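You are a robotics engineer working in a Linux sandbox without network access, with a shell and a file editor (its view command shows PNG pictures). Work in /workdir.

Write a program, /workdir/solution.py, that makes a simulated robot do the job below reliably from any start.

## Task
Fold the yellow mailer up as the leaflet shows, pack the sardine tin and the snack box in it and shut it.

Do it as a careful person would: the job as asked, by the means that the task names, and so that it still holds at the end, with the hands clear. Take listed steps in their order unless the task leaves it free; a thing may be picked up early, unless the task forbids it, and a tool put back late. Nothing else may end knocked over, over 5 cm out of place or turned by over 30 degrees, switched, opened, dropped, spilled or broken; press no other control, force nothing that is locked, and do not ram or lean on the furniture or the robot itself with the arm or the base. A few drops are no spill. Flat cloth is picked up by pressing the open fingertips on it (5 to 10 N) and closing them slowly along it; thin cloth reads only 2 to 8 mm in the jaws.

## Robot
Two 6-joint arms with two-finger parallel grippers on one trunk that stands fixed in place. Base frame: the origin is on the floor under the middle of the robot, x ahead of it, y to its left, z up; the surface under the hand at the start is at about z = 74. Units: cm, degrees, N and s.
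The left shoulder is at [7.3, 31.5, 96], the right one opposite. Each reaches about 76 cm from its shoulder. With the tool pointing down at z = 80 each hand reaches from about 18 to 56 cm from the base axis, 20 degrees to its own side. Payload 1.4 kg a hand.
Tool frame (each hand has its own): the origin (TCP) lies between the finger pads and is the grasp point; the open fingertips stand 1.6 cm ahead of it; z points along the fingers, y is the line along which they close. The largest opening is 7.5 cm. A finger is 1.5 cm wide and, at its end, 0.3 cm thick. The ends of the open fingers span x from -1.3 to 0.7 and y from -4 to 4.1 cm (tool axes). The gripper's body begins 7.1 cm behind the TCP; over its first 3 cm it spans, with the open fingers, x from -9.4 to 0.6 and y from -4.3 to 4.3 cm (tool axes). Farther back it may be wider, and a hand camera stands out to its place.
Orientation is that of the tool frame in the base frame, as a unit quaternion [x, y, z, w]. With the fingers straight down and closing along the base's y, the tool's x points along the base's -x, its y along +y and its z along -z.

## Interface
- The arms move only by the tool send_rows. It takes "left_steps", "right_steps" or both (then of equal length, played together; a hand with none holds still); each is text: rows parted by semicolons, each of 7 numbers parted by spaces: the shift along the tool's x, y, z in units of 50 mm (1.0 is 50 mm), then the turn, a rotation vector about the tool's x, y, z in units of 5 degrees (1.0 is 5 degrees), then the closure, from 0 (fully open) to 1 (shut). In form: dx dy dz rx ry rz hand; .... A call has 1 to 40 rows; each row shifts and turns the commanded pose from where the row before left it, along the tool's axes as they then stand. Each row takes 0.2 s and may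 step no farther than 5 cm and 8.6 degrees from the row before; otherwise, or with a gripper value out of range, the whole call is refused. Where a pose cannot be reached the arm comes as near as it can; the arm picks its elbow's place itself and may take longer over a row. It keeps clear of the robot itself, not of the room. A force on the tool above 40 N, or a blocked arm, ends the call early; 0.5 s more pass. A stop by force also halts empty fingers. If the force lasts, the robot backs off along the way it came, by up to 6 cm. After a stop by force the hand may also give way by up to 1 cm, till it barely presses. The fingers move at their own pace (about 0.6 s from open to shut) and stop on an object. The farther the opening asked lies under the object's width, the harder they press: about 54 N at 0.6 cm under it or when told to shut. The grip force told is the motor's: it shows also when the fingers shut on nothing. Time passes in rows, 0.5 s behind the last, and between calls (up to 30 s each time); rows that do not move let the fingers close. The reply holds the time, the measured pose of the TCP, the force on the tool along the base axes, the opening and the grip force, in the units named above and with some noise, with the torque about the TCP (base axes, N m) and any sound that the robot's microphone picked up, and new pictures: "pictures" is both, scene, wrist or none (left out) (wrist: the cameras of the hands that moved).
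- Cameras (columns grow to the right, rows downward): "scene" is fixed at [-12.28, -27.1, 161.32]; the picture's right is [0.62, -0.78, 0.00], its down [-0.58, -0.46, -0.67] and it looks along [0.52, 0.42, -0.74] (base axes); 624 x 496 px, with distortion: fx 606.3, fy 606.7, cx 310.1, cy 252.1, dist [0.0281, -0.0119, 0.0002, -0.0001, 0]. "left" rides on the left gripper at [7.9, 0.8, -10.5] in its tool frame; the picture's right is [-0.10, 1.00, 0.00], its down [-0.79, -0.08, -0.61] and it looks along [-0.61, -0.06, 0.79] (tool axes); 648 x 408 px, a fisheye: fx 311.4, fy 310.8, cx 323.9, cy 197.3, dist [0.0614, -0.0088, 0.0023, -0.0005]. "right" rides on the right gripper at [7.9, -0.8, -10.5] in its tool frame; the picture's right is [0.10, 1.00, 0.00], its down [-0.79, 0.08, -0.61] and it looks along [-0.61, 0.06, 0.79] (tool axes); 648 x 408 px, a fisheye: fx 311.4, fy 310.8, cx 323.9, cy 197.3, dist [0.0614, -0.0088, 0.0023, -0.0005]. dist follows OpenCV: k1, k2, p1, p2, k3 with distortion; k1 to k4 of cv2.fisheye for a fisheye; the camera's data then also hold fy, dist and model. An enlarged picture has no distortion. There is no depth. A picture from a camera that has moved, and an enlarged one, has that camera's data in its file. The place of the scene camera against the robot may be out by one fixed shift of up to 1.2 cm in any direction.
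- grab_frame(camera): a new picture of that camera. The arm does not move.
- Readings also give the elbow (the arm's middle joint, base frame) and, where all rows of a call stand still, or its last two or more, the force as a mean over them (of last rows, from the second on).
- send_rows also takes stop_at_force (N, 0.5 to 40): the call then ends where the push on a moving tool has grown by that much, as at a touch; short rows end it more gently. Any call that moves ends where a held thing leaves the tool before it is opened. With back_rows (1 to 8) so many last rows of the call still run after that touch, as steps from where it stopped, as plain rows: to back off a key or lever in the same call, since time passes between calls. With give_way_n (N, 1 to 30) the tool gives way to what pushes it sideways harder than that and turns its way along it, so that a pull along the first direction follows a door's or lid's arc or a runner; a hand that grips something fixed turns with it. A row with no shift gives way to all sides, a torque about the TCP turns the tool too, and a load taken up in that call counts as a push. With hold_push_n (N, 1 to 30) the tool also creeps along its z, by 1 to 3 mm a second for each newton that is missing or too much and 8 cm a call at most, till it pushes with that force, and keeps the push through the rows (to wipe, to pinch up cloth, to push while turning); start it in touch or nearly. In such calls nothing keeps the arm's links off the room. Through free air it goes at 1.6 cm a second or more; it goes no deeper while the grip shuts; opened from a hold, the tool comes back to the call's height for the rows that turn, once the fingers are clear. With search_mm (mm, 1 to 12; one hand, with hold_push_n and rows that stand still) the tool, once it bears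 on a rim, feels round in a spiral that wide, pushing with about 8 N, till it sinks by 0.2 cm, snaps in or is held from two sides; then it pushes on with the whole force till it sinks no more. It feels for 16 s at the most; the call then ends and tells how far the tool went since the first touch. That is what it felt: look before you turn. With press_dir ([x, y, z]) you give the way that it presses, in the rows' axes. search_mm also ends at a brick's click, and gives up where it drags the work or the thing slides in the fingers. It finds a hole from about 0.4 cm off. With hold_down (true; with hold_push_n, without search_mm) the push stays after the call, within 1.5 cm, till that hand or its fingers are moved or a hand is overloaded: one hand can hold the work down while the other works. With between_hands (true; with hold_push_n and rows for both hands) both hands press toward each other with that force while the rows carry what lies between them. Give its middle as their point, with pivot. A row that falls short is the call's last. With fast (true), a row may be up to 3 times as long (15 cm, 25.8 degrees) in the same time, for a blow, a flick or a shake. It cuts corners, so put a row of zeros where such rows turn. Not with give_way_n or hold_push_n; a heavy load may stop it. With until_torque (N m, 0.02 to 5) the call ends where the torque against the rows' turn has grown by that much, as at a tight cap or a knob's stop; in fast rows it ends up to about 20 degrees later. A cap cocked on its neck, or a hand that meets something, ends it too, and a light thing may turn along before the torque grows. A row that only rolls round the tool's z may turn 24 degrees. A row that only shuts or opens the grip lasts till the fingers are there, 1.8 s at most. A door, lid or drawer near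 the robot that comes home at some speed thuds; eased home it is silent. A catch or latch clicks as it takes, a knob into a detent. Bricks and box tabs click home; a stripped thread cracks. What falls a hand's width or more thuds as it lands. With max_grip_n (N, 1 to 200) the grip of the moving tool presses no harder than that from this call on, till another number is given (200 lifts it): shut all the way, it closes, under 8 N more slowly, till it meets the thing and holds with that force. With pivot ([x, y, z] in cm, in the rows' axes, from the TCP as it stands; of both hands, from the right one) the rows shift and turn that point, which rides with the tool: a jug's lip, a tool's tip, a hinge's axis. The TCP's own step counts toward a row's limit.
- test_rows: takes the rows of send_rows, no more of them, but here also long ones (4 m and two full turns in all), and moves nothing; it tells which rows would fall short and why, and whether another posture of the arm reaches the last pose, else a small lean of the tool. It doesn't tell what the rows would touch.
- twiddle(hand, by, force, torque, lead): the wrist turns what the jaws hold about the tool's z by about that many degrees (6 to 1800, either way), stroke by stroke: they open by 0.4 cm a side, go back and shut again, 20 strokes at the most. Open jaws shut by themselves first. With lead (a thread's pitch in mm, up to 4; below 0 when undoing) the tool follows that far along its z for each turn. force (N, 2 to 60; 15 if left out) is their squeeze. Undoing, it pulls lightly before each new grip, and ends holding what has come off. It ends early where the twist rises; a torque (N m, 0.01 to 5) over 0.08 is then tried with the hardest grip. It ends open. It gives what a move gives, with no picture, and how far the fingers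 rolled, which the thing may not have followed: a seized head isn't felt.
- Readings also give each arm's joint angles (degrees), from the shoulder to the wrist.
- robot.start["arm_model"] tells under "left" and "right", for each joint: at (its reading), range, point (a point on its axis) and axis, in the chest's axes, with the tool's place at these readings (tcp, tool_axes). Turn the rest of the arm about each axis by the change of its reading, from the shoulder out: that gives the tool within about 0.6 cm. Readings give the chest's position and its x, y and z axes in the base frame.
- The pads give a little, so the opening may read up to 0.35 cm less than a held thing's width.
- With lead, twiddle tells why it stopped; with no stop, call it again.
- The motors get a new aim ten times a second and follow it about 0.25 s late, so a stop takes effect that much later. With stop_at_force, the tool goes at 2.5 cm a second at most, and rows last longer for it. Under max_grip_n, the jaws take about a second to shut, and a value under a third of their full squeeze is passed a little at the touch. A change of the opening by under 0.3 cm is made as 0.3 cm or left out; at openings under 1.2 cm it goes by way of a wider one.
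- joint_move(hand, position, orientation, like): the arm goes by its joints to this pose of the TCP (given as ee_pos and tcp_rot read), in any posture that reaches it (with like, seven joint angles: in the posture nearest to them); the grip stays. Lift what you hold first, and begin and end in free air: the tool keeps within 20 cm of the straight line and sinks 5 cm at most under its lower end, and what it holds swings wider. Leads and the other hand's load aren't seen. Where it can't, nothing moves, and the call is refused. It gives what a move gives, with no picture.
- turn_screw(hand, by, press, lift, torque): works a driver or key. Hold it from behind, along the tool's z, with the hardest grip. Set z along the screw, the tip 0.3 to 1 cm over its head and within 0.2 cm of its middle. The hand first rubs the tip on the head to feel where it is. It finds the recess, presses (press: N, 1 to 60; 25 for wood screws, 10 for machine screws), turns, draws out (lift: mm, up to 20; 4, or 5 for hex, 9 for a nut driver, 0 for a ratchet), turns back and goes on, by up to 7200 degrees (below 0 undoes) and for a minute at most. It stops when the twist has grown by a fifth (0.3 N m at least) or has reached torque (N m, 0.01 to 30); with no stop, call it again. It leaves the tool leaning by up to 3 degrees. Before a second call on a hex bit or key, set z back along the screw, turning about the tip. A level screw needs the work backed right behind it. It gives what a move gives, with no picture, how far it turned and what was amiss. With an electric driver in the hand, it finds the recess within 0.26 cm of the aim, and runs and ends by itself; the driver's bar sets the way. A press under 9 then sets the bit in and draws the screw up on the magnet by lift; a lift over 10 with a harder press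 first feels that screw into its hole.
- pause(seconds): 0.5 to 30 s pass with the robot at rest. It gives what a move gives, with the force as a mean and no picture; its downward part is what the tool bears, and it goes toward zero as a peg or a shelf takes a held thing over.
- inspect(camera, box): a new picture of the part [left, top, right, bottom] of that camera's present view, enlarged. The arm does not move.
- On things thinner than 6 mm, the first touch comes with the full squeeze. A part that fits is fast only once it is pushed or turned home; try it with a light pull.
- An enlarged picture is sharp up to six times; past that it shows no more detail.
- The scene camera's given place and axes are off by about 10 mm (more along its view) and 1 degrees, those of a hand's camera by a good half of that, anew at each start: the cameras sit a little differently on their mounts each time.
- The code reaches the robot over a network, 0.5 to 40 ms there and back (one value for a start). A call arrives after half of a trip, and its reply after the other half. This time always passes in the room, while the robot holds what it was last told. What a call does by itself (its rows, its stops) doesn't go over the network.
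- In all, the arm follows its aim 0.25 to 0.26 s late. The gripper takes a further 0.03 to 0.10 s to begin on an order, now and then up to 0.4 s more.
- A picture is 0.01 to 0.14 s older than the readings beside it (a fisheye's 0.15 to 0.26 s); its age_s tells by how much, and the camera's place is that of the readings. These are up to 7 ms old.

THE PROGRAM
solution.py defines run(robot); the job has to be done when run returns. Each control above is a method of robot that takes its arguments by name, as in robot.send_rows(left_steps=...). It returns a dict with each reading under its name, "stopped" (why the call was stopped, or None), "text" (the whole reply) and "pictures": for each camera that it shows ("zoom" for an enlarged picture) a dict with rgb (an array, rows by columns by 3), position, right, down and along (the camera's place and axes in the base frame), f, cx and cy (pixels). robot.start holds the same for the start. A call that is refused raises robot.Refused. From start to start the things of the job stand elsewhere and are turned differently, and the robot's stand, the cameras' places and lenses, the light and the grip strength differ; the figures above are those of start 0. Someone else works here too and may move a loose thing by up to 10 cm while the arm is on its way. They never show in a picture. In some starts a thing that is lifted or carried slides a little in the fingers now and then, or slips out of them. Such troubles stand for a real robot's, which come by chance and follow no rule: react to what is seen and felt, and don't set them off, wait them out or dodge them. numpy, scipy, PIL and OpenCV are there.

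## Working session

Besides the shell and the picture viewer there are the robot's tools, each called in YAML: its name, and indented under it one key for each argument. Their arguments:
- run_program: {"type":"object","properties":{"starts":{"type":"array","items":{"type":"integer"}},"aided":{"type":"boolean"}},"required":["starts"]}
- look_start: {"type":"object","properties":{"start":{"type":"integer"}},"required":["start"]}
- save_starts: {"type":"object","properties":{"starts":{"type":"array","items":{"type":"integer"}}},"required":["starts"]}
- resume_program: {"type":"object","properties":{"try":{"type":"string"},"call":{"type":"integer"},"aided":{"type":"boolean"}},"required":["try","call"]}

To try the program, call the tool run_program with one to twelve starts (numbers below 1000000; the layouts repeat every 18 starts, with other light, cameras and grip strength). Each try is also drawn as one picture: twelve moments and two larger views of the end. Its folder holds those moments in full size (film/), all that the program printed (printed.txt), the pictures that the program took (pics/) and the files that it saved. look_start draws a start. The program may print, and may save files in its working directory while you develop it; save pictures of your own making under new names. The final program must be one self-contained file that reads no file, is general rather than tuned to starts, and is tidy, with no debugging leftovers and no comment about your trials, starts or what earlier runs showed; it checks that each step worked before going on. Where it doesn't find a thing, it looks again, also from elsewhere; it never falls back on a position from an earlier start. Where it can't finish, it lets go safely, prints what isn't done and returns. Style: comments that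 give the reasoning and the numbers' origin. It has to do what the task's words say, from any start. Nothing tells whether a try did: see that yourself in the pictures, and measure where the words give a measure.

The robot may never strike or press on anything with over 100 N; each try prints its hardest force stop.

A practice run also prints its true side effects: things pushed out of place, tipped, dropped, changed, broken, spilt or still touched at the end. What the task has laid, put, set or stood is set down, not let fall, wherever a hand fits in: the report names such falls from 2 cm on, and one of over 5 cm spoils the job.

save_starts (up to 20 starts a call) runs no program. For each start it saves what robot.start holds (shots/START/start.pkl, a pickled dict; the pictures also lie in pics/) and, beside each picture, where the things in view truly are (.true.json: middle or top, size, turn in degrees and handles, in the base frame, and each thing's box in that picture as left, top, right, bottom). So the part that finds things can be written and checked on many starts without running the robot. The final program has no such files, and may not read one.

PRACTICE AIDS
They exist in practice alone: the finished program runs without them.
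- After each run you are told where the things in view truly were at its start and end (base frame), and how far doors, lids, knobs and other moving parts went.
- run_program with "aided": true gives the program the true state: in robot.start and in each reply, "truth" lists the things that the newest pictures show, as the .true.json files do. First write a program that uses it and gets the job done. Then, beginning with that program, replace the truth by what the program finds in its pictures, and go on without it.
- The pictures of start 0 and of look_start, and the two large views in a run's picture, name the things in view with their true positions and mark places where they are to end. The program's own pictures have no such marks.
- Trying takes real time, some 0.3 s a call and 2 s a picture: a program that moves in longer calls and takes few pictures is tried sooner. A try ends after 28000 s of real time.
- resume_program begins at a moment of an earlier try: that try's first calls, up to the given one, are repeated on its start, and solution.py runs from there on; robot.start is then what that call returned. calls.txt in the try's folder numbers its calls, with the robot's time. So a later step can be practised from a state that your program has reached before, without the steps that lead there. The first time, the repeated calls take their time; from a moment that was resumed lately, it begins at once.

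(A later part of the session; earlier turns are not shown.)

View /tmp/v.png

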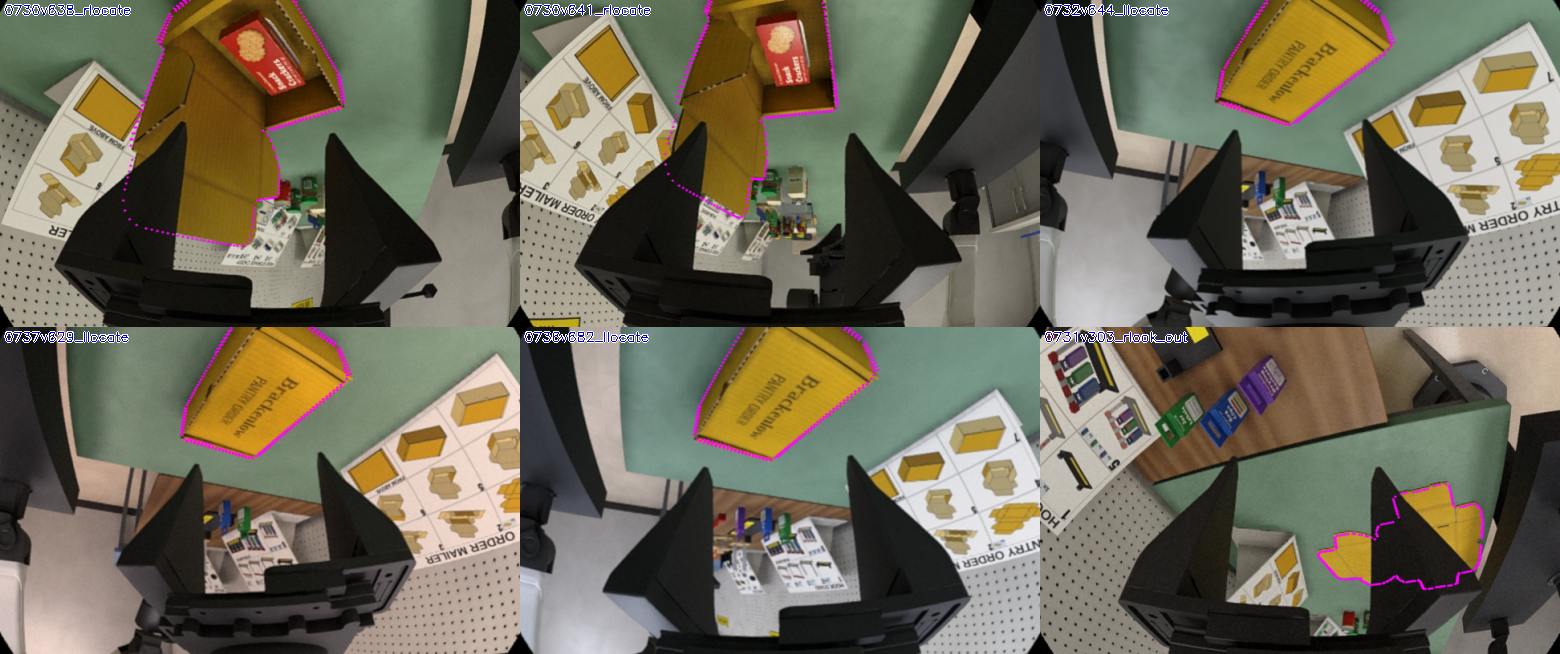

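```bash
cd /workdir && ls && wc -l src/*.py dev/*.py && cat src/p1_base.py
```

```text
bak
dev
pics
runs
shots
solution.py
src
start0
   319 src/p1_base.py
    55 src/p2_box.py
   284 src/p3_vision.py
   178 src/p4_ways.py
   665 src/p5_job.py
    41 dev/bot.py
    80 dev/box.py
    14 dev/calib1.py
    38 dev/calib2.py
   129 dev/core.py
    68 dev/dry.py
     3 dev/exp.py
    12 dev/fitk.py
    92 dev/h.py
    66 dev/kin.py
    15 dev/lib0.py
    17 dev/mont.py
    14 dev/p1.py
    19 dev/p2.py
    12 dev/p3.py
    14 dev/p4.py
     7 dev/p5.py
    17 dev/p6.py
     4 dev/p7.py
     6 dev/p8.py
     7 dev/p9.py
  1501 dev/sol.py
   188 dev/st.py
    13 dev/top.py
    44 dev/vis.py
    20 dev/vw.py
  3942 total
from collections import namedtuple
from contextlib import suppress
from itertools import product

import cv2
import numpy as np
from scipy.ndimage import map_coordinates
from scipy.optimize import least_squares
from scipy.spatial.transform import Rotation

TABLE = 74.0


class Trouble(Exception):
    """A step did not turn out as it should."""


# ---------------------------------------------------------------- poses (cm, degrees)

def sind(a):
    return np.sin(np.radians(a))


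def cosd(a):
    return np.cos(np.radians(a))


def rot(x=0.0, y=0.0, z=0.0):
    return cv2.Rodrigues(np.radians([x, y, z]))[0]


def rotvec(R):
    return Rotation.from_matrix(R[:3, :3]).as_rotvec(degrees=True)


def pose(p=(0, 0, 0), R=np.eye(3)):
    T = np.eye(4)
    T[:3, :3], T[:3, 3] = R, p
    return T


def inv(T):
    return pose(-T[:3, :3].T @ T[:3, 3], T[:3, :3].T)


def apply(T, points):
    return np.asarray(points, float) @ T[:3, :3].T + T[:3, 3]


def twist(x):
    return pose(x[:3], rot(*x[3:]))


def flat(x, y, heading, z=TABLE):
    return pose([x, y, z], rot(z=heading))


def heading(T):
    return np.degrees(np.arctan2(T[1, 0], T[0, 0]))


def about(point, R):
    """The turn R about an axis through the point."""
    return pose(point, R) @ pose(-np.asarray(point, float))


def length(v):
    return np.linalg.norm(v, axis=-1)


# ---------------------------------------------------------------- the arms

TIP = np.array([0.1, 0, 1.6])           # middle of the fingers' ends, in the tool frame
DOWN = np.diag([-1.0, 1, -1])           # fingers straight down, closing along y
MIRROR = np.diag([1.0, -1, 1, 1])

# Links as robot.start["arm_model"] shows them: yaw, shoulder, elbow, wrist pitch, wrist side, roll.
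UPPER_ARM, FOREARM, WRIST, ELBOW_KINK = 26.4, 25.22, 7.4, 13.76
HAND = np.array([4.44, 0, 16.64])
# A joint's motor yields to a load (80 N m/rad in the arm, 10 in the wrist), in degrees per N m.
GIVE = np.degrees(1 / np.array([80, 80, 80, 10, 10, 10.0]))
# What the readings don't show, as expected value and spread: six joint offsets, the camera's
# seat, the arm's seat on the chest, and each joint's flex behind its motor in degrees per N m.
FIT_MEAN = np.r_[np.zeros(16), -1.4, 0, 0, 0.09, 0.08, 0.83, 1.5, 0.7]
FIT_SPREAD = np.r_[[1.5] * 6, [0.5] * 3, [0.9] * 3, [0.5] * 3, [0.7] * 3, 1e-3, 0.03, 0.04, 0.15, 0.3, 0.3]
# The joints' friction: so many degrees a joint stops short of its command.
FRICTION = np.array([0.12, 0.23, 0.22, 0.14, 0.15, 0.13])
MOST_TRIM = np.array([2.5, 2.5, 2.5, 7, 7, 5])          # degrees; about 8 N at the fingertips


def chain(sign, q):
    """Tool pose, and each joint's point and axis, at the joint angles q."""
    T, points, axes = pose([6, 30 * sign, 96]), [], []
    for offset, k, angle in (((0, 0, 0), 2, q[0]), ((2, 0, 0), 1, q[1]), ((0, 0, UPPER_ARM), 1, q[2] - ELBOW_KINK),
                             ((0, 0, FOREARM), 1, q[3] + ELBOW_KINK), ((0, 0, WRIST), 0, -q[4]), ((0, 0, 0), 2, q[5])):
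        link, i, j = pose(offset), (k + 1) % 3, (k + 2) % 3
        link[i, i] = link[j, j] = cosd(angle)
        link[j, i] = sind(angle)
        link[i, j] = -link[j, i]
        T = T @ link
        points.append(T[:3, 3])
        axes.append(T[:3, k] * (-1 if k == 0 else 1))
    return T @ pose(HAND), np.array(points), np.array(axes)


def joints(sign, T):
    """Joint angles (elbow up) for a tool pose, and the degrees left to the nearest limit."""
    x, z = T[:3, 0], T[:3, 2]
    wrist = apply(T, -HAND) - [6, 30 * sign, 96]
    yaw = np.arctan2(wrist[1], wrist[0])
    ahead, aside = np.array([np.cos(yaw), np.sin(yaw), 0]), np.array([-np.sin(yaw), np.cos(yaw), 0])
    pitch = np.arctan2(z @ ahead, z[2]) % (2 * np.pi)
    r, h = wrist @ ahead - 2 - WRIST * np.sin(pitch), wrist[2] - WRIST * np.cos(pitch)
    span = np.hypot(r, h)
    elbow = np.arccos(np.clip((span ** 2 - UPPER_ARM ** 2 - FOREARM ** 2) / (2 * UPPER_ARM * FOREARM), -1, 1))
    shoulder = np.arctan2(r, h) - np.arctan2(FOREARM * np.sin(elbow), UPPER_ARM + FOREARM * np.cos(elbow))
    x0 = ahead * np.cos(pitch) - [0, 0, np.sin(pitch)]
    q = np.degrees([yaw, shoulder, elbow, pitch - shoulder - elbow, np.arcsin(np.clip(z @ aside, -1, 1)),
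                    np.arctan2(x @ np.cross(z, x0), x @ x0)]) + [0, 0, ELBOW_KINK, -ELBOW_KINK, 0, 0]
    return q, min(88 - abs(q[3]), 88 - abs(q[4]), 118 - abs(q[5]), 175 - q[2], 118 - q[1], 88 + q[1],
                  (UPPER_ARM + FOREARM - span) * 10)


def weight_torques(T, points, axes):
    """The arm's own weight at each joint (N m), less its usual value, which the offsets take up."""
    centres = np.r_[(points[1:4] + points[2:5]) / 2, [apply(T, [-4, 0, -11])]]
    carried = np.array([1.2, 0.9, 0.45, 0.8]) * (np.array([1, 2, 3, 5]) >= np.arange(6)[:, None])   # kg
    lever = carried @ centres - carried.sum(1)[:, None] * points
    return 0.098 * (lever[:, 0] * axes[:, 1] - lever[:, 1] * axes[:, 0]) - [0, 11, 6, 0, 0, 0]


class Way:
    """A pose of the tool, with the jaws' gap and the force that the tool is to exert at its point pt."""

    def __init__(self, T, gap=None, force=(0, 0, 0), pt=TIP, torque=(0, 0, 0)):
        self.T, self.gap = T, gap
        self.force, self.pt, self.torque = (np.array(v, float) for v in (force, pt, torque))

    @property
    def point(self):
        return apply(self.T, self.pt)

    def but(self, **changes):
        return Way(**{**vars(self), **changes})

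    def moved(self, frame):
        return Way(frame @ self.T, self.gap, frame[:3, :3] @ self.force, self.pt, frame[:3, :3] @ self.torque)

    def mirrored(self):
        m = np.array([1, -1, 1])
        return Way(MIRROR @ self.T @ MIRROR, self.gap, m * self.force, m * self.pt, -m * self.torque)

    def toward(self, goal, t):
        """Part way to the goal: its point goes straight while the tool turns evenly."""
        R = self.T[:3, :3] @ rot(*t * rotvec(inv(self.T) @ goal.T))
        mix = [a + t * (b - a) for a, b in ((apply(self.T, goal.pt), goal.point), (self.force, goal.force),
                                            (self.torque, goal.torque), (self.gap, goal.gap), (self.pt, goal.pt))]
        return Way(pose(mix[0] - R @ goal.pt, R), mix[3], mix[1], mix[4], mix[2])


def way(point, R, gap=None, force=(0, 0, 0), pt=TIP):
    """The tool turned by R with its point pt at the given point."""
    return Way(pose(np.asarray(point, float) - R @ np.asarray(pt, float), R), gap, force, pt)


class Arm:
    """What is known of one arm. Poses are true ones, except 'read' and 'command'."""

    def __init__(self, name, reply):
        self.name, self.sign = name, 1 if name == "left" else -1
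        self.fit = FIT_MEAN.copy()
        self.update(reply)
        self.mount = inv(self.read) @ camera_pose(reply["pictures"][name])
        self.rest_here(self.opening)

    def update(self, reply):
        self.read = pose(reply[self.name + "_ee_pos"], Rotation.from_quat(reply[self.name + "_tcp_rot"]).as_matrix())
        self.opening = reply[self.name + "_opening"]
        self.q = joints(self.sign, self.read)[0]

    def rest_here(self, gap):
        self.command, self.lead, self.trim = self.read, np.zeros(6), np.zeros(6)
        self.aim = Way(self.true(), gap)
        self.aim_q = self.q

    def refit(self, fit):
        self.fit = fit
        self.aim = self.aim.but(T=self.model(self.aim_q, weight_torques(*chain(self.sign, self.aim_q)), fit))

    def seat(self, fit):
        root = np.array([6, 30 * self.sign, 92])
        return pose(root) @ twist(fit[12:18]) @ pose(-root)

    def model(self, q, torques, fit):
        return self.seat(fit) @ chain(self.sign, q + fit[:6] + fit[18:] * torques)[0]

    def true(self):
        """Where the tool is. The wrist's lag behind its command tells the load that bends it further."""
        lag = joints(self.sign, self.command)[0] - self.q - FRICTION * self.lead
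        load = lag / GIVE * [0, 0, 0, 1, 1, 1]
        return self.model(self.q, weight_torques(*chain(self.sign, self.q)) - load, self.fit)

    def camera(self):
        return self.true() @ self.mount @ twist(self.fit[6:12])

    def margin(self, w):
        return joints(self.sign, inv(self.seat(self.fit)) @ w.T)[1]

    def correct(self, gain):
        """Trims the command by a share of what the tool lacks to its aim, and tells that in cm."""
        now, seat = self.true(), inv(self.seat(self.fit))
        lack = joints(self.sign, seat @ self.aim.T)[0] - joints(self.sign, seat @ now)[0]
        self.trim = np.clip(self.trim + gain * lack, -MOST_TRIM, MOST_TRIM)
        return max(length(apply(now, self.aim.pt) - self.aim.point), 0.15 * length(rotvec(inv(now) @ self.aim.T)))

    def readings_for(self, w):
        """The joints' readings when the tool is at w and exerts its force, and the load on each joint."""
        q = joints(self.sign, inv(self.seat(self.fit)) @ w.T)[0]
        T, points, axes = chain(self.sign, q)
        load = (axes * (np.cross(apply(T, w.pt) - points, w.force) / 100 + w.torque)).sum(1)
        return q - self.fit[:6] - self.fit[18:] * (weight_torques(T, points, axes) - load), load

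    def rows_to(self, w):
        """Rows that take the tool to w. The command leads by the load's give and by the friction."""
        q, load = self.readings_for(w)
        self.lead = np.clip(self.lead + (q - self.aim_q) / 0.3, -1, 1)
        goal = chain(self.sign, q + GIVE * load + FRICTION * self.lead + self.trim)[0]
        if joints(self.sign, goal)[1] < min(0.5, joints(self.sign, self.command)[1] - 0.3):
            raise Trouble(f"the {self.name} arm can't reach there")
        step = inv(self.command) @ goal
        self.command, self.aim, self.aim_q = goal, w, q
        return step


class Rig:
    """Both arms, moved together along lists of ways."""

    def __init__(self, robot):
        self.robot, self.reply, self.clicks = robot, robot.start, 0
        self.left, self.right = self.arms = [Arm(name, robot.start) for name in ("left", "right")]

    def call(self, control, **arguments):
        reply = getattr(self.robot, control)(**arguments)
        self.clicks += reply["text"].count("click")
        if "left_ee_pos" in reply:
            self.reply = reply
            for arm in self.arms:
                arm.update(reply)
        return reply

    def move(self, plan, step=3.0, turn=6.0, still=0, **options):
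        """plan: {arm: way or ways}, played together, at most step cm and turn degrees a row."""
        plan = {arm: ways if isinstance(ways, list) else [ways] for arm, ways in plan.items()}
        before = {arm: dict(vars(arm)) for arm in plan}
        rows = {arm: [] for arm in plan}
        try:
            for i in range(max(map(len, plan.values()))):
                self.add_leg({arm: ways[min(i, len(ways) - 1)] for arm, ways in plan.items()}, step, turn, rows)
        except Trouble:
            for arm in plan:
                vars(arm).update(before[arm])
            raise
        for arm in plan:
            rows[arm] += [self.row(np.eye(4), arm.aim.gap)] * still
        for first in range(0, len(rows[arm]), 40):
            reply = self.call("send_rows", **{arm.name + "_steps": ";".join(text[first:first + 40])
                                              for arm, text in rows.items()}, **options)
            if reply["stopped"] or "out of reach" in reply["text"]:
                for arm in plan:
                    arm.rest_here(arm.aim.gap)
                raise Trouble(reply["stopped"] or "an arm could not go on")

    def fly(self, arm, ways):
        """Fast, through free air: straight, or by the joints where a straight line would leave their ranges."""
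        path, seat, shares = [arm.aim.but(force=[0, 0, 0], torque=[0, 0, 0])], arm.seat(arm.fit), np.arange(1, 8) / 8
        for w in ways if isinstance(ways, list) else [ways]:
            last, w = path[-1], w.but(gap=path[-1].gap if w.gap is None else w.gap)
            if min(arm.margin(last.toward(w, t)) for t in shares) < min(4, arm.margin(last), arm.margin(w)):
                a, b = (joints(arm.sign, inv(seat) @ v.T)[0] for v in (last, w))
                path += [Way(seat @ chain(arm.sign, a + t * (b - a))[0], w.gap) for t in shares]
            path.append(w)
        arm.trim = np.zeros(6)
        self.move({arm: path[1:]}, step=4, turn=8)

    def settle(self, plan, tries=3, within=0.15, gain=0.7, **options):
        """As move, and then makes up for what friction and loads keep the tools short of their aims."""
        for _ in range(tries):
            self.move(plan, **options)
            plan = {arm: arm.aim for arm in plan}
            if max([arm.correct(gain) for arm in plan]) < within:
                break

    def jaws(self, arm, gap, force=200):
        """Opens or shuts the jaws, and waits till they stand still: under a light grip they are slow."""
        arm.aim = arm.aim.but(gap=gap)
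        for _ in range(5):
            before = arm.opening
            self.call("send_rows", **{arm.name + "_steps": self.row(np.eye(4), gap)}, max_grip_n=force)
            if min(abs(arm.opening - before), abs(arm.opening - gap)) < 0.1:
                return

    def add_leg(self, goals, step, turn, rows):
        starts = {arm: arm.aim for arm in goals}
        goals = {arm: w if w.gap is not None else w.but(gap=arm.aim.gap) for arm, w in goals.items()}
        count = max(max(length(w.point - apply(starts[arm].T, w.pt)) / step,
                        length(rotvec(inv(starts[arm].T) @ w.T)) / turn) for arm, w in goals.items())
        count = max(1, int(np.ceil(count - 1e-6)))
        for k in range(1, count + 1):
            steps = {arm: arm.rows_to(starts[arm].toward(w, k / count)) for arm, w in goals.items()}
            # A change of the lead may make a row too long (5 cm, 8.6 degrees): it is split.
            parts = 1 + int(max(max(length(D[:3, 3]) / 4.9, length(rotvec(D)) / 8.5) for D in steps.values()))
            for arm, D in steps.items():
                R = rot(*rotvec(D) / parts)
                rows[arm] += [self.row(pose(np.linalg.matrix_power(R.T, n) @ D[:3, 3] / parts, R), arm.aim.gap)
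                              for n in range(parts)]

    @staticmethod
    def row(step, gap):
        return " ".join(f"{v:.6f}" for v in (*step[:3, 3] / 5, *rotvec(step) / 5, np.clip(1 - gap / 7.5, 0, 1)))
```

```bash
cd /workdir && cat src/p2_box.py src/p3_vision.py
```

```text
# ---------------------------------------------------------------- the mailer
# Its frame: origin under the middle of the floor, X toward the lid, Y to the left. The sizes
# are measured on the flat blank; a crease turns about the middle of the card's thickness.

CARD = 0.3
HALF_X, RIM, LID_CREASE, TUCK_CREASE = 6.15, 6.4, 12.44, 24.36


def symmetric(half):
    return half + [(x, -y) for x, y in half[::-1] if y]


# name: (parent, a point of the crease, direction away from the crease, outline)
PANELS = {
    "floor": (None, (0, 0), (1, 0), symmetric([(-HALF_X, 10.32), (HALF_X, 10.32)])),
    "front": ("floor", (-HALF_X, 0), (-1, 0),
              symmetric([(-11.31, 0), (-11.45, 0.55), (-11.85, 0.95), (-12.4, 1.1), (-12.4, 10.03), (-HALF_X, 10.03)])),
    "back": ("floor", (HALF_X, 0), (1, 0), symmetric([(HALF_X, 10.03), (LID_CREASE, 10.03)])),
    "lid": ("back", (LID_CREASE, 0), (1, 0), symmetric([(LID_CREASE, 9.25), (TUCK_CREASE, 9.25)])),
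    "tuck": ("lid", (TUCK_CREASE, 0), (1, 0),
             symmetric([(TUCK_CREASE, 8.76), (28.0, 8.75), (28.75, 8.57), (29.49, 8.09), (29.93, 7.4), (30.12, 6.65)])),
}
SIDE_PANELS = {
    "front ear": ("front", (-HALF_X, 10), [(-12.19, 10), (-11.96, 13.25), (-10.6, 15.71), (-6.85, 15.71),
                                           (-6.47, 15.35), (-6.47, 10)]),
    "back ear": ("back", (HALF_X, 10), [(6.47, 10), (6.47, 15.35), (6.85, 15.71), (10.66, 15.71), (12.04, 13.25),
                                        (12.25, 10)]),
    "outer": ("floor", (0, 10.32), [(-6.3, 10.32), (-6.3, 16.65), (6.3, 16.65), (6.3, 10.32)]),
    "top": ("outer", (0, 16.63), [(-5.87, 16.63), (-5.87, 17.31), (5.87, 17.31), (5.87, 16.63)]),
    "inner": ("top", (0, 17.31), [(-5.87, 17.31), (-5.57, 23.37), (-4.55, 23.37), (-4.4, 23.75), (-2.1, 23.75),
                                  (-1.95, 23.37), (1.95, 23.37), (2.1, 23.75), (4.4, 23.75), (4.55, 23.37),
                                  (5.57, 23.37), (5.87, 17.31)]),
    "wing": ("lid", (LID_CREASE, 9.21), [(12.7, 9.21), (12.9, 10.15), (13.29, 11.03), (13.99, 11.91), (15.04, 12.86),
                                         (16.49, 13.85), (17.8, 14.59), (21.88, 14.59), (23.74, 9.21)]),
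}
PANELS.update({f"{side} {name}": (f"{side} {parent}" if parent in SIDE_PANELS else parent, (x, sign * y), (0, sign),
                                  [(a, sign * b) for a, b in outline])
               for side, sign in (("left", 1), ("right", -1))
               for name, (parent, (x, y), outline) in SIDE_PANELS.items()})


def fold(angles):
    """For each panel, the motion that takes it from its place in the flat blank to its folded place."""
    placed = {None: np.eye(4)}
    for name, (parent, crease, (dx, dy), _) in PANELS.items():
        a = angles.get(name, 0)
        placed[name] = placed[parent] @ about([*crease, CARD / 2], rot(a * dy, -a * dx)) if a else placed[parent]
    return placed


def on_panel(name, angles, x, y, off=0.0):
    """The point (x, y) of the flat blank when folded, off cm away from the panel's outer face."""
    return apply(fold(angles)[name], [x, y, -off])


# ---------------------------------------------------------------- seeing

def camera_pose(picture):
    axes = np.array([picture["right"], picture["down"], picture["along"]]).T
    return pose(picture["position"], Rotation.from_matrix(axes).as_matrix())


# The bench as a map: x and y of its cells, 1 cm each.
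MAP_X, MAP_Y = np.arange(-10.0, 96), np.arange(-75.0, 76)


class View:
    """A picture, the pose of its camera, and which of its pixels have which thing's colour."""

    def __init__(self, picture, arm=None):
        self.lens, self.arm = picture, arm
        self.camera, self.q = (arm.camera(), arm.q) if arm else (camera_pose(picture), None)
        self.blank = None       # the flat blank's frame as this camera saw it, and at which of its places
        self.rgb = cv2.GaussianBlur(picture["rgb"].astype(np.float32), (0, 0), 0.7)
        hue, saturation, value = np.moveaxis(cv2.cvtColor(self.rgb, cv2.COLOR_RGB2HSV), -1, 0)
        self.yellow = (hue > 33) & (hue < 68) & (saturation > 0.55) & (value > 40)
        self.green = (hue > 80) & (hue < 175) & (saturation > 0.1) & (saturation < 0.6) & (value > 45)
        self.blue = ((hue > 200) & (hue < 240) & (value > 70)) * saturation
        self.red = (((hue < 13) | (hue > 340)) & (value > 30)) * saturation
        self.dark = (value < 85) & ~(self.yellow | self.green)          # a hand, mostly

    def project(self, points, camera=None):
        x, y, z = np.moveaxis(apply(inv(self.camera if camera is None else camera), points), -1, 0)
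        k, r = self.lens.get("dist", np.zeros(5)), np.hypot(x, y) + 1e-9
        if self.lens.get("model") == "fisheye":
            t = np.arctan2(r, z)
            scale = t * np.polyval([k[3], k[2], k[1], k[0], 1], t * t) / r
        else:
            z = np.maximum(z, 0.7 * r)          # what lies far outside stays outside
            scale = np.polyval([k[1], k[0], 1], (r / z) ** 2) / z
        f = self.lens["f"]
        return np.stack([f * x * scale + self.lens["cx"], self.lens.get("fy", f) * y * scale + self.lens["cy"]], -1)

    def at(self, layer, points):
        """The layer's values where the points show; 0 outside the picture."""
        return self.at_pixels(layer, self.project(points))

    @staticmethod
    def at_pixels(layer, u):
        return map_coordinates(layer.astype(np.float32), [u[..., 1], u[..., 0]], order=1)

    def from_above(self, layer, z=TABLE, xs=MAP_X, ys=MAP_Y):
        return self.at(layer, np.stack([*np.meshgrid(xs, ys, indexing="ij"), np.full((len(xs), len(ys)), z)], -1))


def footprint(frame, xs=MAP_X, ys=MAP_Y):
    """The cells that the flat blank covers."""
    return panel_at(apply(inv(frame), np.stack([*np.meshgrid(xs, ys, indexing="ij"), np.zeros((len(xs), len(ys)))], -1))) >= 0


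def draw_panels():
    """The flat blank at 20 pixels a cm, each panel drawn with its number."""
    image = np.full((1400, 1400), -1, np.int16)
    for number, (*_, outline) in enumerate(PANELS.values()):
        cv2.fillPoly(image, [np.round(np.array(outline)[:, ::-1] * 20 + 700).astype(np.int32)], number)
    return image


def panel_at(points):
    i = np.clip(np.round(points[..., :2] * 20 + 700), 0, 1399).astype(int)
    return PANEL_IMAGE[i[..., 0], i[..., 1]]


def edge_samples():
    """Points every 0.6 cm along all panels' edges: panel's number, point, direction, outward direction."""
    found = []
    for number, (*_, outline) in enumerate(PANELS.values()):
        corners = np.c_[outline, np.zeros(len(outline))]
        sense = np.sign(np.cross(corners, np.roll(corners, -1, 0))[:, 2].sum())
        for a, b in zip(corners, np.roll(corners, -1, 0)):
            along = (b - a) / length(b - a)
            for t in np.linspace(0, 1, int(length(b - a) / 0.6) + 2)[1:-1]:
                found.append((number, a + t * (b - a), along, sense * np.cross(along, [0, 0, 1])))
    return [np.array(column) for column in zip(*found)]


PANEL_IMAGE = draw_panels()
EDGE_PANEL, EDGE_POINT, EDGE_ALONG, EDGE_OUT = edge_samples()


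def find_blank(views, near=None):
    """The flat blank's frame to 1 cm and 2 degrees: its shape is to be yellow, a band round it not."""
    seen = np.clip(sum(v.from_above(1.0 * v.yellow - v.green, TABLE + CARD) for v in views), -1, 1).astype(np.float32)
    cells, best = np.arange(-34.0, 35), (-np.inf,)
    for angle in np.arange(-180, 180, 4) if near is None else heading(near) + np.arange(-30, 31, 3):
        inside = footprint(flat(0, 0, angle), cells, cells).astype(np.float32)
        score = cv2.filter2D(seen, -1, 2 * inside - cv2.dilate(inside, np.ones((7, 7))), borderType=cv2.BORDER_CONSTANT)
        i, j = np.unravel_index(score.argmax(), score.shape)
        best = max(best, (score[i, j] / inside.sum(), MAP_X[i], MAP_Y[j], angle))
    return flat(*best[1:]) if best[0] > 0.4 else None


class Item:
    """One of the goods. Both are 2 cm high; patch is the size of what has its colour, seen from above."""

    def __init__(self, name, colour, patch, width, grip, coloured_sides):
        self.name, self.colour, self.patch, self.width, self.grip = name, colour, patch, width, grip
        self.coloured_sides, self.frame = coloured_sides, None


def colour_patches(view, colour, z):
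    """Outlines, seen from above at the height z, of what has the colour fully or, as under glare, faintly."""
    xs, ys = np.arange(12, 85, 0.15), np.arange(-65, 75, 0.15)
    strength = view.from_above(getattr(view, colour), z, xs, ys)
    for least in (0.33, 0.14):
        mask = cv2.morphologyEx((strength > least).astype(np.uint8), cv2.MORPH_OPEN, np.ones((3, 3)))
        for contour in cv2.findContours(cv2.morphologyEx(mask, cv2.MORPH_CLOSE, np.ones((9, 9))), cv2.RETR_EXTERNAL,
                                        cv2.CHAIN_APPROX_SIMPLE)[0]:
            j, i, columns, rows = cv2.boundingRect(contour)
            if 25 < cv2.contourArea(contour) * 0.15 ** 2 < 200 and (strength[i:i + rows, j:j + columns] > 0.33).mean() > 0.08:
                yield (cv2.convexHull(contour)[:, 0, ::-1] * 0.15 + [xs[0], ys[0]]).astype(np.float32)


def find_item(view, item, level=0.0, expected=False):
    """The item's frame, with X along it, and by how many cm its size is off; None if it doesn't show whole."""
    eye, z, found = view.camera[:3, 3], TABLE + level + 2, []
    for shape in colour_patches(view, item.colour, z):
        if item.coloured_sides:         # the top is where the outline, laid on the top's and on the foot's level, overlaps
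            foot = (eye[:2] + (shape - eye[:2]) * (eye[2] - z + 2) / (eye[2] - z)).astype(np.float32)
            area, shape = cv2.intersectConvexConvex(shape, foot)
            if area < 20:
                continue
        (x, y), (a, b), angle = cv2.minAreaRect(shape)
        frame = flat(x, y, angle if a > b else angle + 90, TABLE + level)
        off = max(abs(max(a, b) - item.patch[0]), abs(min(a, b) - item.patch[1]))
        if expected and length(item.frame[:2, 3] - [x, y]) < 4:
            off /= 2
        else:
            # A can's side may have the same size and colour, but its lid, not the bench, shows behind it.
            around = [[7.2 * np.clip(1.5 * cosd(t), -1, 1), 4 * np.clip(1.5 * sind(t), -1, 1), 2] for t in range(0, 360, 9)]
            usual = view.green | view.yellow | view.dark | (getattr(view, item.colour) > 0.33)
            off += 5 * (1 - view.at(usual, apply(frame, around)).mean()) + 9 * (length(eye[:2] - [x, y]) > 1.7 * (eye[2] - z))
        if off < 0.8 + 0.012 * length(eye - frame[:3, 3]):
            found.append((off, frame))
    return min(found, key=lambda f: f[0])[::-1] if found else None


def panel_frames(angles):
    placed = fold(angles)
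    return np.array([placed[name] for name in PANELS])


def outline(frames, eye):
    """The edge samples that stand against the background as seen from the eye (mailer's frame)."""
    F = frames[EDGE_PANEL]
    along, out = (np.einsum("nij,nj->ni", F[:, :3, :3], v) for v in (EDGE_ALONG, EDGE_OUT))
    ray = np.einsum("nij,nj->ni", F[:, :3, :3], EDGE_POINT) + F[:, :3, 3] - eye
    facing = (ray * F[:, :3, 2]).sum(1) / length(ray)
    flat_points = EDGE_POINT + np.outer(facing < 0, [0, 0, CARD])        # on the face that is seen
    ray += F[:, :3, 2] * flat_points[:, 2:]
    side = np.cross(ray, along)
    side *= (np.sign((side * out).sum(1)) / length(side))[:, None]
    free = np.abs(facing) > 0.2
    for number, frame in enumerate(frames):
        start = apply(inv(frame), eye)
        for offset in (0.35, 0.8):
            d = (ray + offset * side) @ frame[:3, :3]
            t = (CARD / 2 - start[2]) / (d[:, 2] + 1e-9)
            free &= (t < 0) | (panel_at(start + t[:, None] * d) != number)
    return EDGE_PANEL[free], flat_points[free], side[free]


def mismatch(view, frame, angles):
    """The number of pixels that are yellow outside the mailer's model, or neither yellow nor a hand inside it."""
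    inside = np.zeros(view.yellow.shape, np.uint8)
    for number, placed in enumerate(panel_frames(angles)):
        pixels = view.project(apply(frame @ placed @ pose([0, 0, CARD / 2]), EDGE_POINT[EDGE_PANEL == number]))
        cv2.fillPoly(inside, [np.round(pixels).astype(np.int32)], 1)
    return np.count_nonzero(np.where(inside, ~(view.yellow | view.dark), view.yellow))


def scan_angles(view, frame, angles, creases):
    """Tries each crease at every 8 degrees. Where the picture doesn't tell, it keeps its expected angle."""
    for name in creases:
        best = min((angles[name], *range(0, 105, 8)),
                   key=lambda a: mismatch(view, frame, {**angles, name: a}) + 150 * (a != angles[name]))
        angles = {**angles, name: best}
    return angles


def find_edges(view, pixels, normals, reach):
    """Where, within reach along each normal, the card's yellow ends against something that is no hand."""
    s = np.arange(-reach - 4, reach + 4.01, 0.5)
    line = pixels[:, None] + s[None, :, None] * normals[:, None]
    R, G, B = (map_coordinates(view.rgb[..., c], [line[..., 1], line[..., 0]], order=1, cval=np.nan) for c in range(3))
    yellow = np.minimum(R, G) - B
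    inner, outer = np.s_[:, :-16], np.s_[:, 16:]
    drop = np.nan_to_num(yellow[:, 6:-10] - yellow[:, 10:-6]) * (yellow[inner] > 35) * (yellow[outer] < 0.35 * yellow[inner])
    drop *= (G[outer] > 0.45 * G[inner]) | (G[outer] > 1.15 * R[outer])
    k, i = np.clip(drop.argmax(1), 1, drop.shape[1] - 2), np.arange(len(pixels))
    a, b, c = drop[i, k - 1], drop[i, k], drop[i, k + 1]
    found = (b > 14) & (a > 0) & (c > 0) & (b >= a) & (b >= c)
    return pixels + (s[8:-8][k] + 0.25 * (a - c) / np.where(found, a - 2 * b + c - 1e-6, 1))[:, None] * normals, found


# count: how many of the outline's points lie on an edge in the picture; share: of all that are in sight.
Fit = namedtuple("Fit", "frame angles count share")


def fit_outline(view, frame, angles, spread, loose, reaches):
    """Moves the mailer's frame and its loose creases till its outline lies on the picture's edges.

    spread (x, y, z, three turns) and loose {crease: degrees} tell how far off these may be."""
    x, spread = np.zeros(6 + len(loose)), np.r_[spread, list(loose.values())]

    def model(x):
        return frame @ twist(x[:6]), {**angles, **{name: angles[name] + d for name, d in zip(loose, x[6:])}}

    def show(x, panels, points, shift=0):
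        moved, turned = model(x)
        F = panel_frames(turned)[panels]
        return view.project(apply(moved, np.einsum("nij,nj->ni", F[:, :3, :3], points) + F[:, :3, 3] + shift))

    for reach in reaches:
        moved, turned = model(x)
        panels, points, sides = outline(panel_frames(turned), apply(inv(moved), view.camera[:3, 3]))
        pixels = show(x, panels, points)
        normals = show(x, panels, points, 0.05 * sides) - pixels
        normals /= length(normals)[:, None]
        edges, found = find_edges(view, pixels, normals, reach)
        in_sight = np.minimum(*(view.at_pixels(~view.dark, pixels + k * normals) for k in (-4, 5))) > 0.5
        panels, points, edges, normals = panels[found], points[found], edges[found], normals[found]
        soft = max(0.5, reach / 6)
        for _ in range(4):          # Gauss-Newton; points far off count less
            pixels = show(x, panels, points)
            miss = ((edges - pixels) * normals).sum(1)
            J = np.array([((show(x + 0.01 * e, panels, points) - pixels) * normals).sum(1) / 0.01 for e in np.eye(len(x))]).T
            weight = 1 / (1 + (miss / soft) ** 2) / (3 * soft) ** 2         # neighbouring points err together
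            H = J.T @ (J * weight[:, None]) + np.diag(spread ** -2.0)
            x = x + np.linalg.solve(H, J.T @ (weight * miss) - x / spread ** 2)
    count = int((np.abs(miss) < 1.5).sum())
    return Fit(*model(x), count, count / max(1, (in_sight | found).sum()))


def find_fingertips(views, mount, opening):
    """Each open finger's end in the tool frame and in the picture. Of all the pictures only the fingers stay dark."""
    bright, tips = np.percentile([v.rgb[..., 1] for v in views], 75, axis=0).astype(np.float32), []
    for sign in (1, -1):
        point = np.array([0.65, sign * (opening / 2 + 0.1), 1.55])
        u, v = np.round(views[0].project(point, mount)).astype(int)
        patch = cv2.resize(bright[v - 32:v + 40, u - 34:u + 34], None, fx=6, fy=6)
        blobs = cv2.connectedComponents((patch < (np.percentile(patch[-40:], 15) + np.median(patch[:60])) / 2).astype(np.uint8))[1]
        if blobs[-1].any():
            finger = blobs == np.bincount(blobs[-1][blobs[-1] > 0]).argmax()
            row = np.flatnonzero(finger.any(1))[0]
            column = np.nonzero(finger[row:row + 12])[1].mean()
            tips.append((point, np.array([u - 34 + (column + 0.5) / 6 - 0.5, v - 32 + row / 6 - 0.5])))
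    return tips


def calibrate(arms, views, places):
    """Fits both arms to what their cameras saw of the blank, and gives the blank's places more exactly."""
    views = {arm: [view for view in views if view.arm is arm] for arm in arms}
    tips = {arm: find_fingertips(views[arm], arm.mount, 7.5) for arm in arms}
    weights = {view: weight_torques(*chain(arm.sign, view.q)) for arm in arms for view in views[arm]}

    def blanks(x):
        return [frame @ flat(*d, 0) for frame, d in zip(places, x[48:].reshape(-1, 3))]

    def misses(x):
        out, where = [0.1 * x[48:]], blanks(x)
        for arm, fit in zip(arms, x[:48].reshape(2, 24)):
            mount = arm.mount @ twist(fit[6:12])
            for view in views[arm]:
                if view.blank:
                    D = inv(arm.model(view.q, weights[view], fit)) @ where[view.blank[1]] @ inv(mount @ view.blank[0])
                    out += [D[:3, 3] / 0.06, np.degrees(cv2.Rodrigues(D[:3, :3])[0].ravel()) / 0.15]
            out += [(fit - FIT_MEAN) / FIT_SPREAD] + [(views[arm][0].project(p, mount) - pixel) / 0.5 for p, pixel in tips[arm]]
        return np.concatenate(out)

    best = least_squares(misses, np.concatenate([arm.fit for arm in arms] + [np.zeros(3 * len(places))]),
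                         loss="soft_l1", f_scale=3, max_nfev=15)
    for arm, fit in zip(arms, best.x[:48].reshape(2, 24)):
        arm.refit(fit)
        for view in views[arm]:
            view.camera = arm.model(view.q, weights[view], fit) @ arm.mount @ twist(fit[6:12])
    return blanks(best.x), best.fun
```

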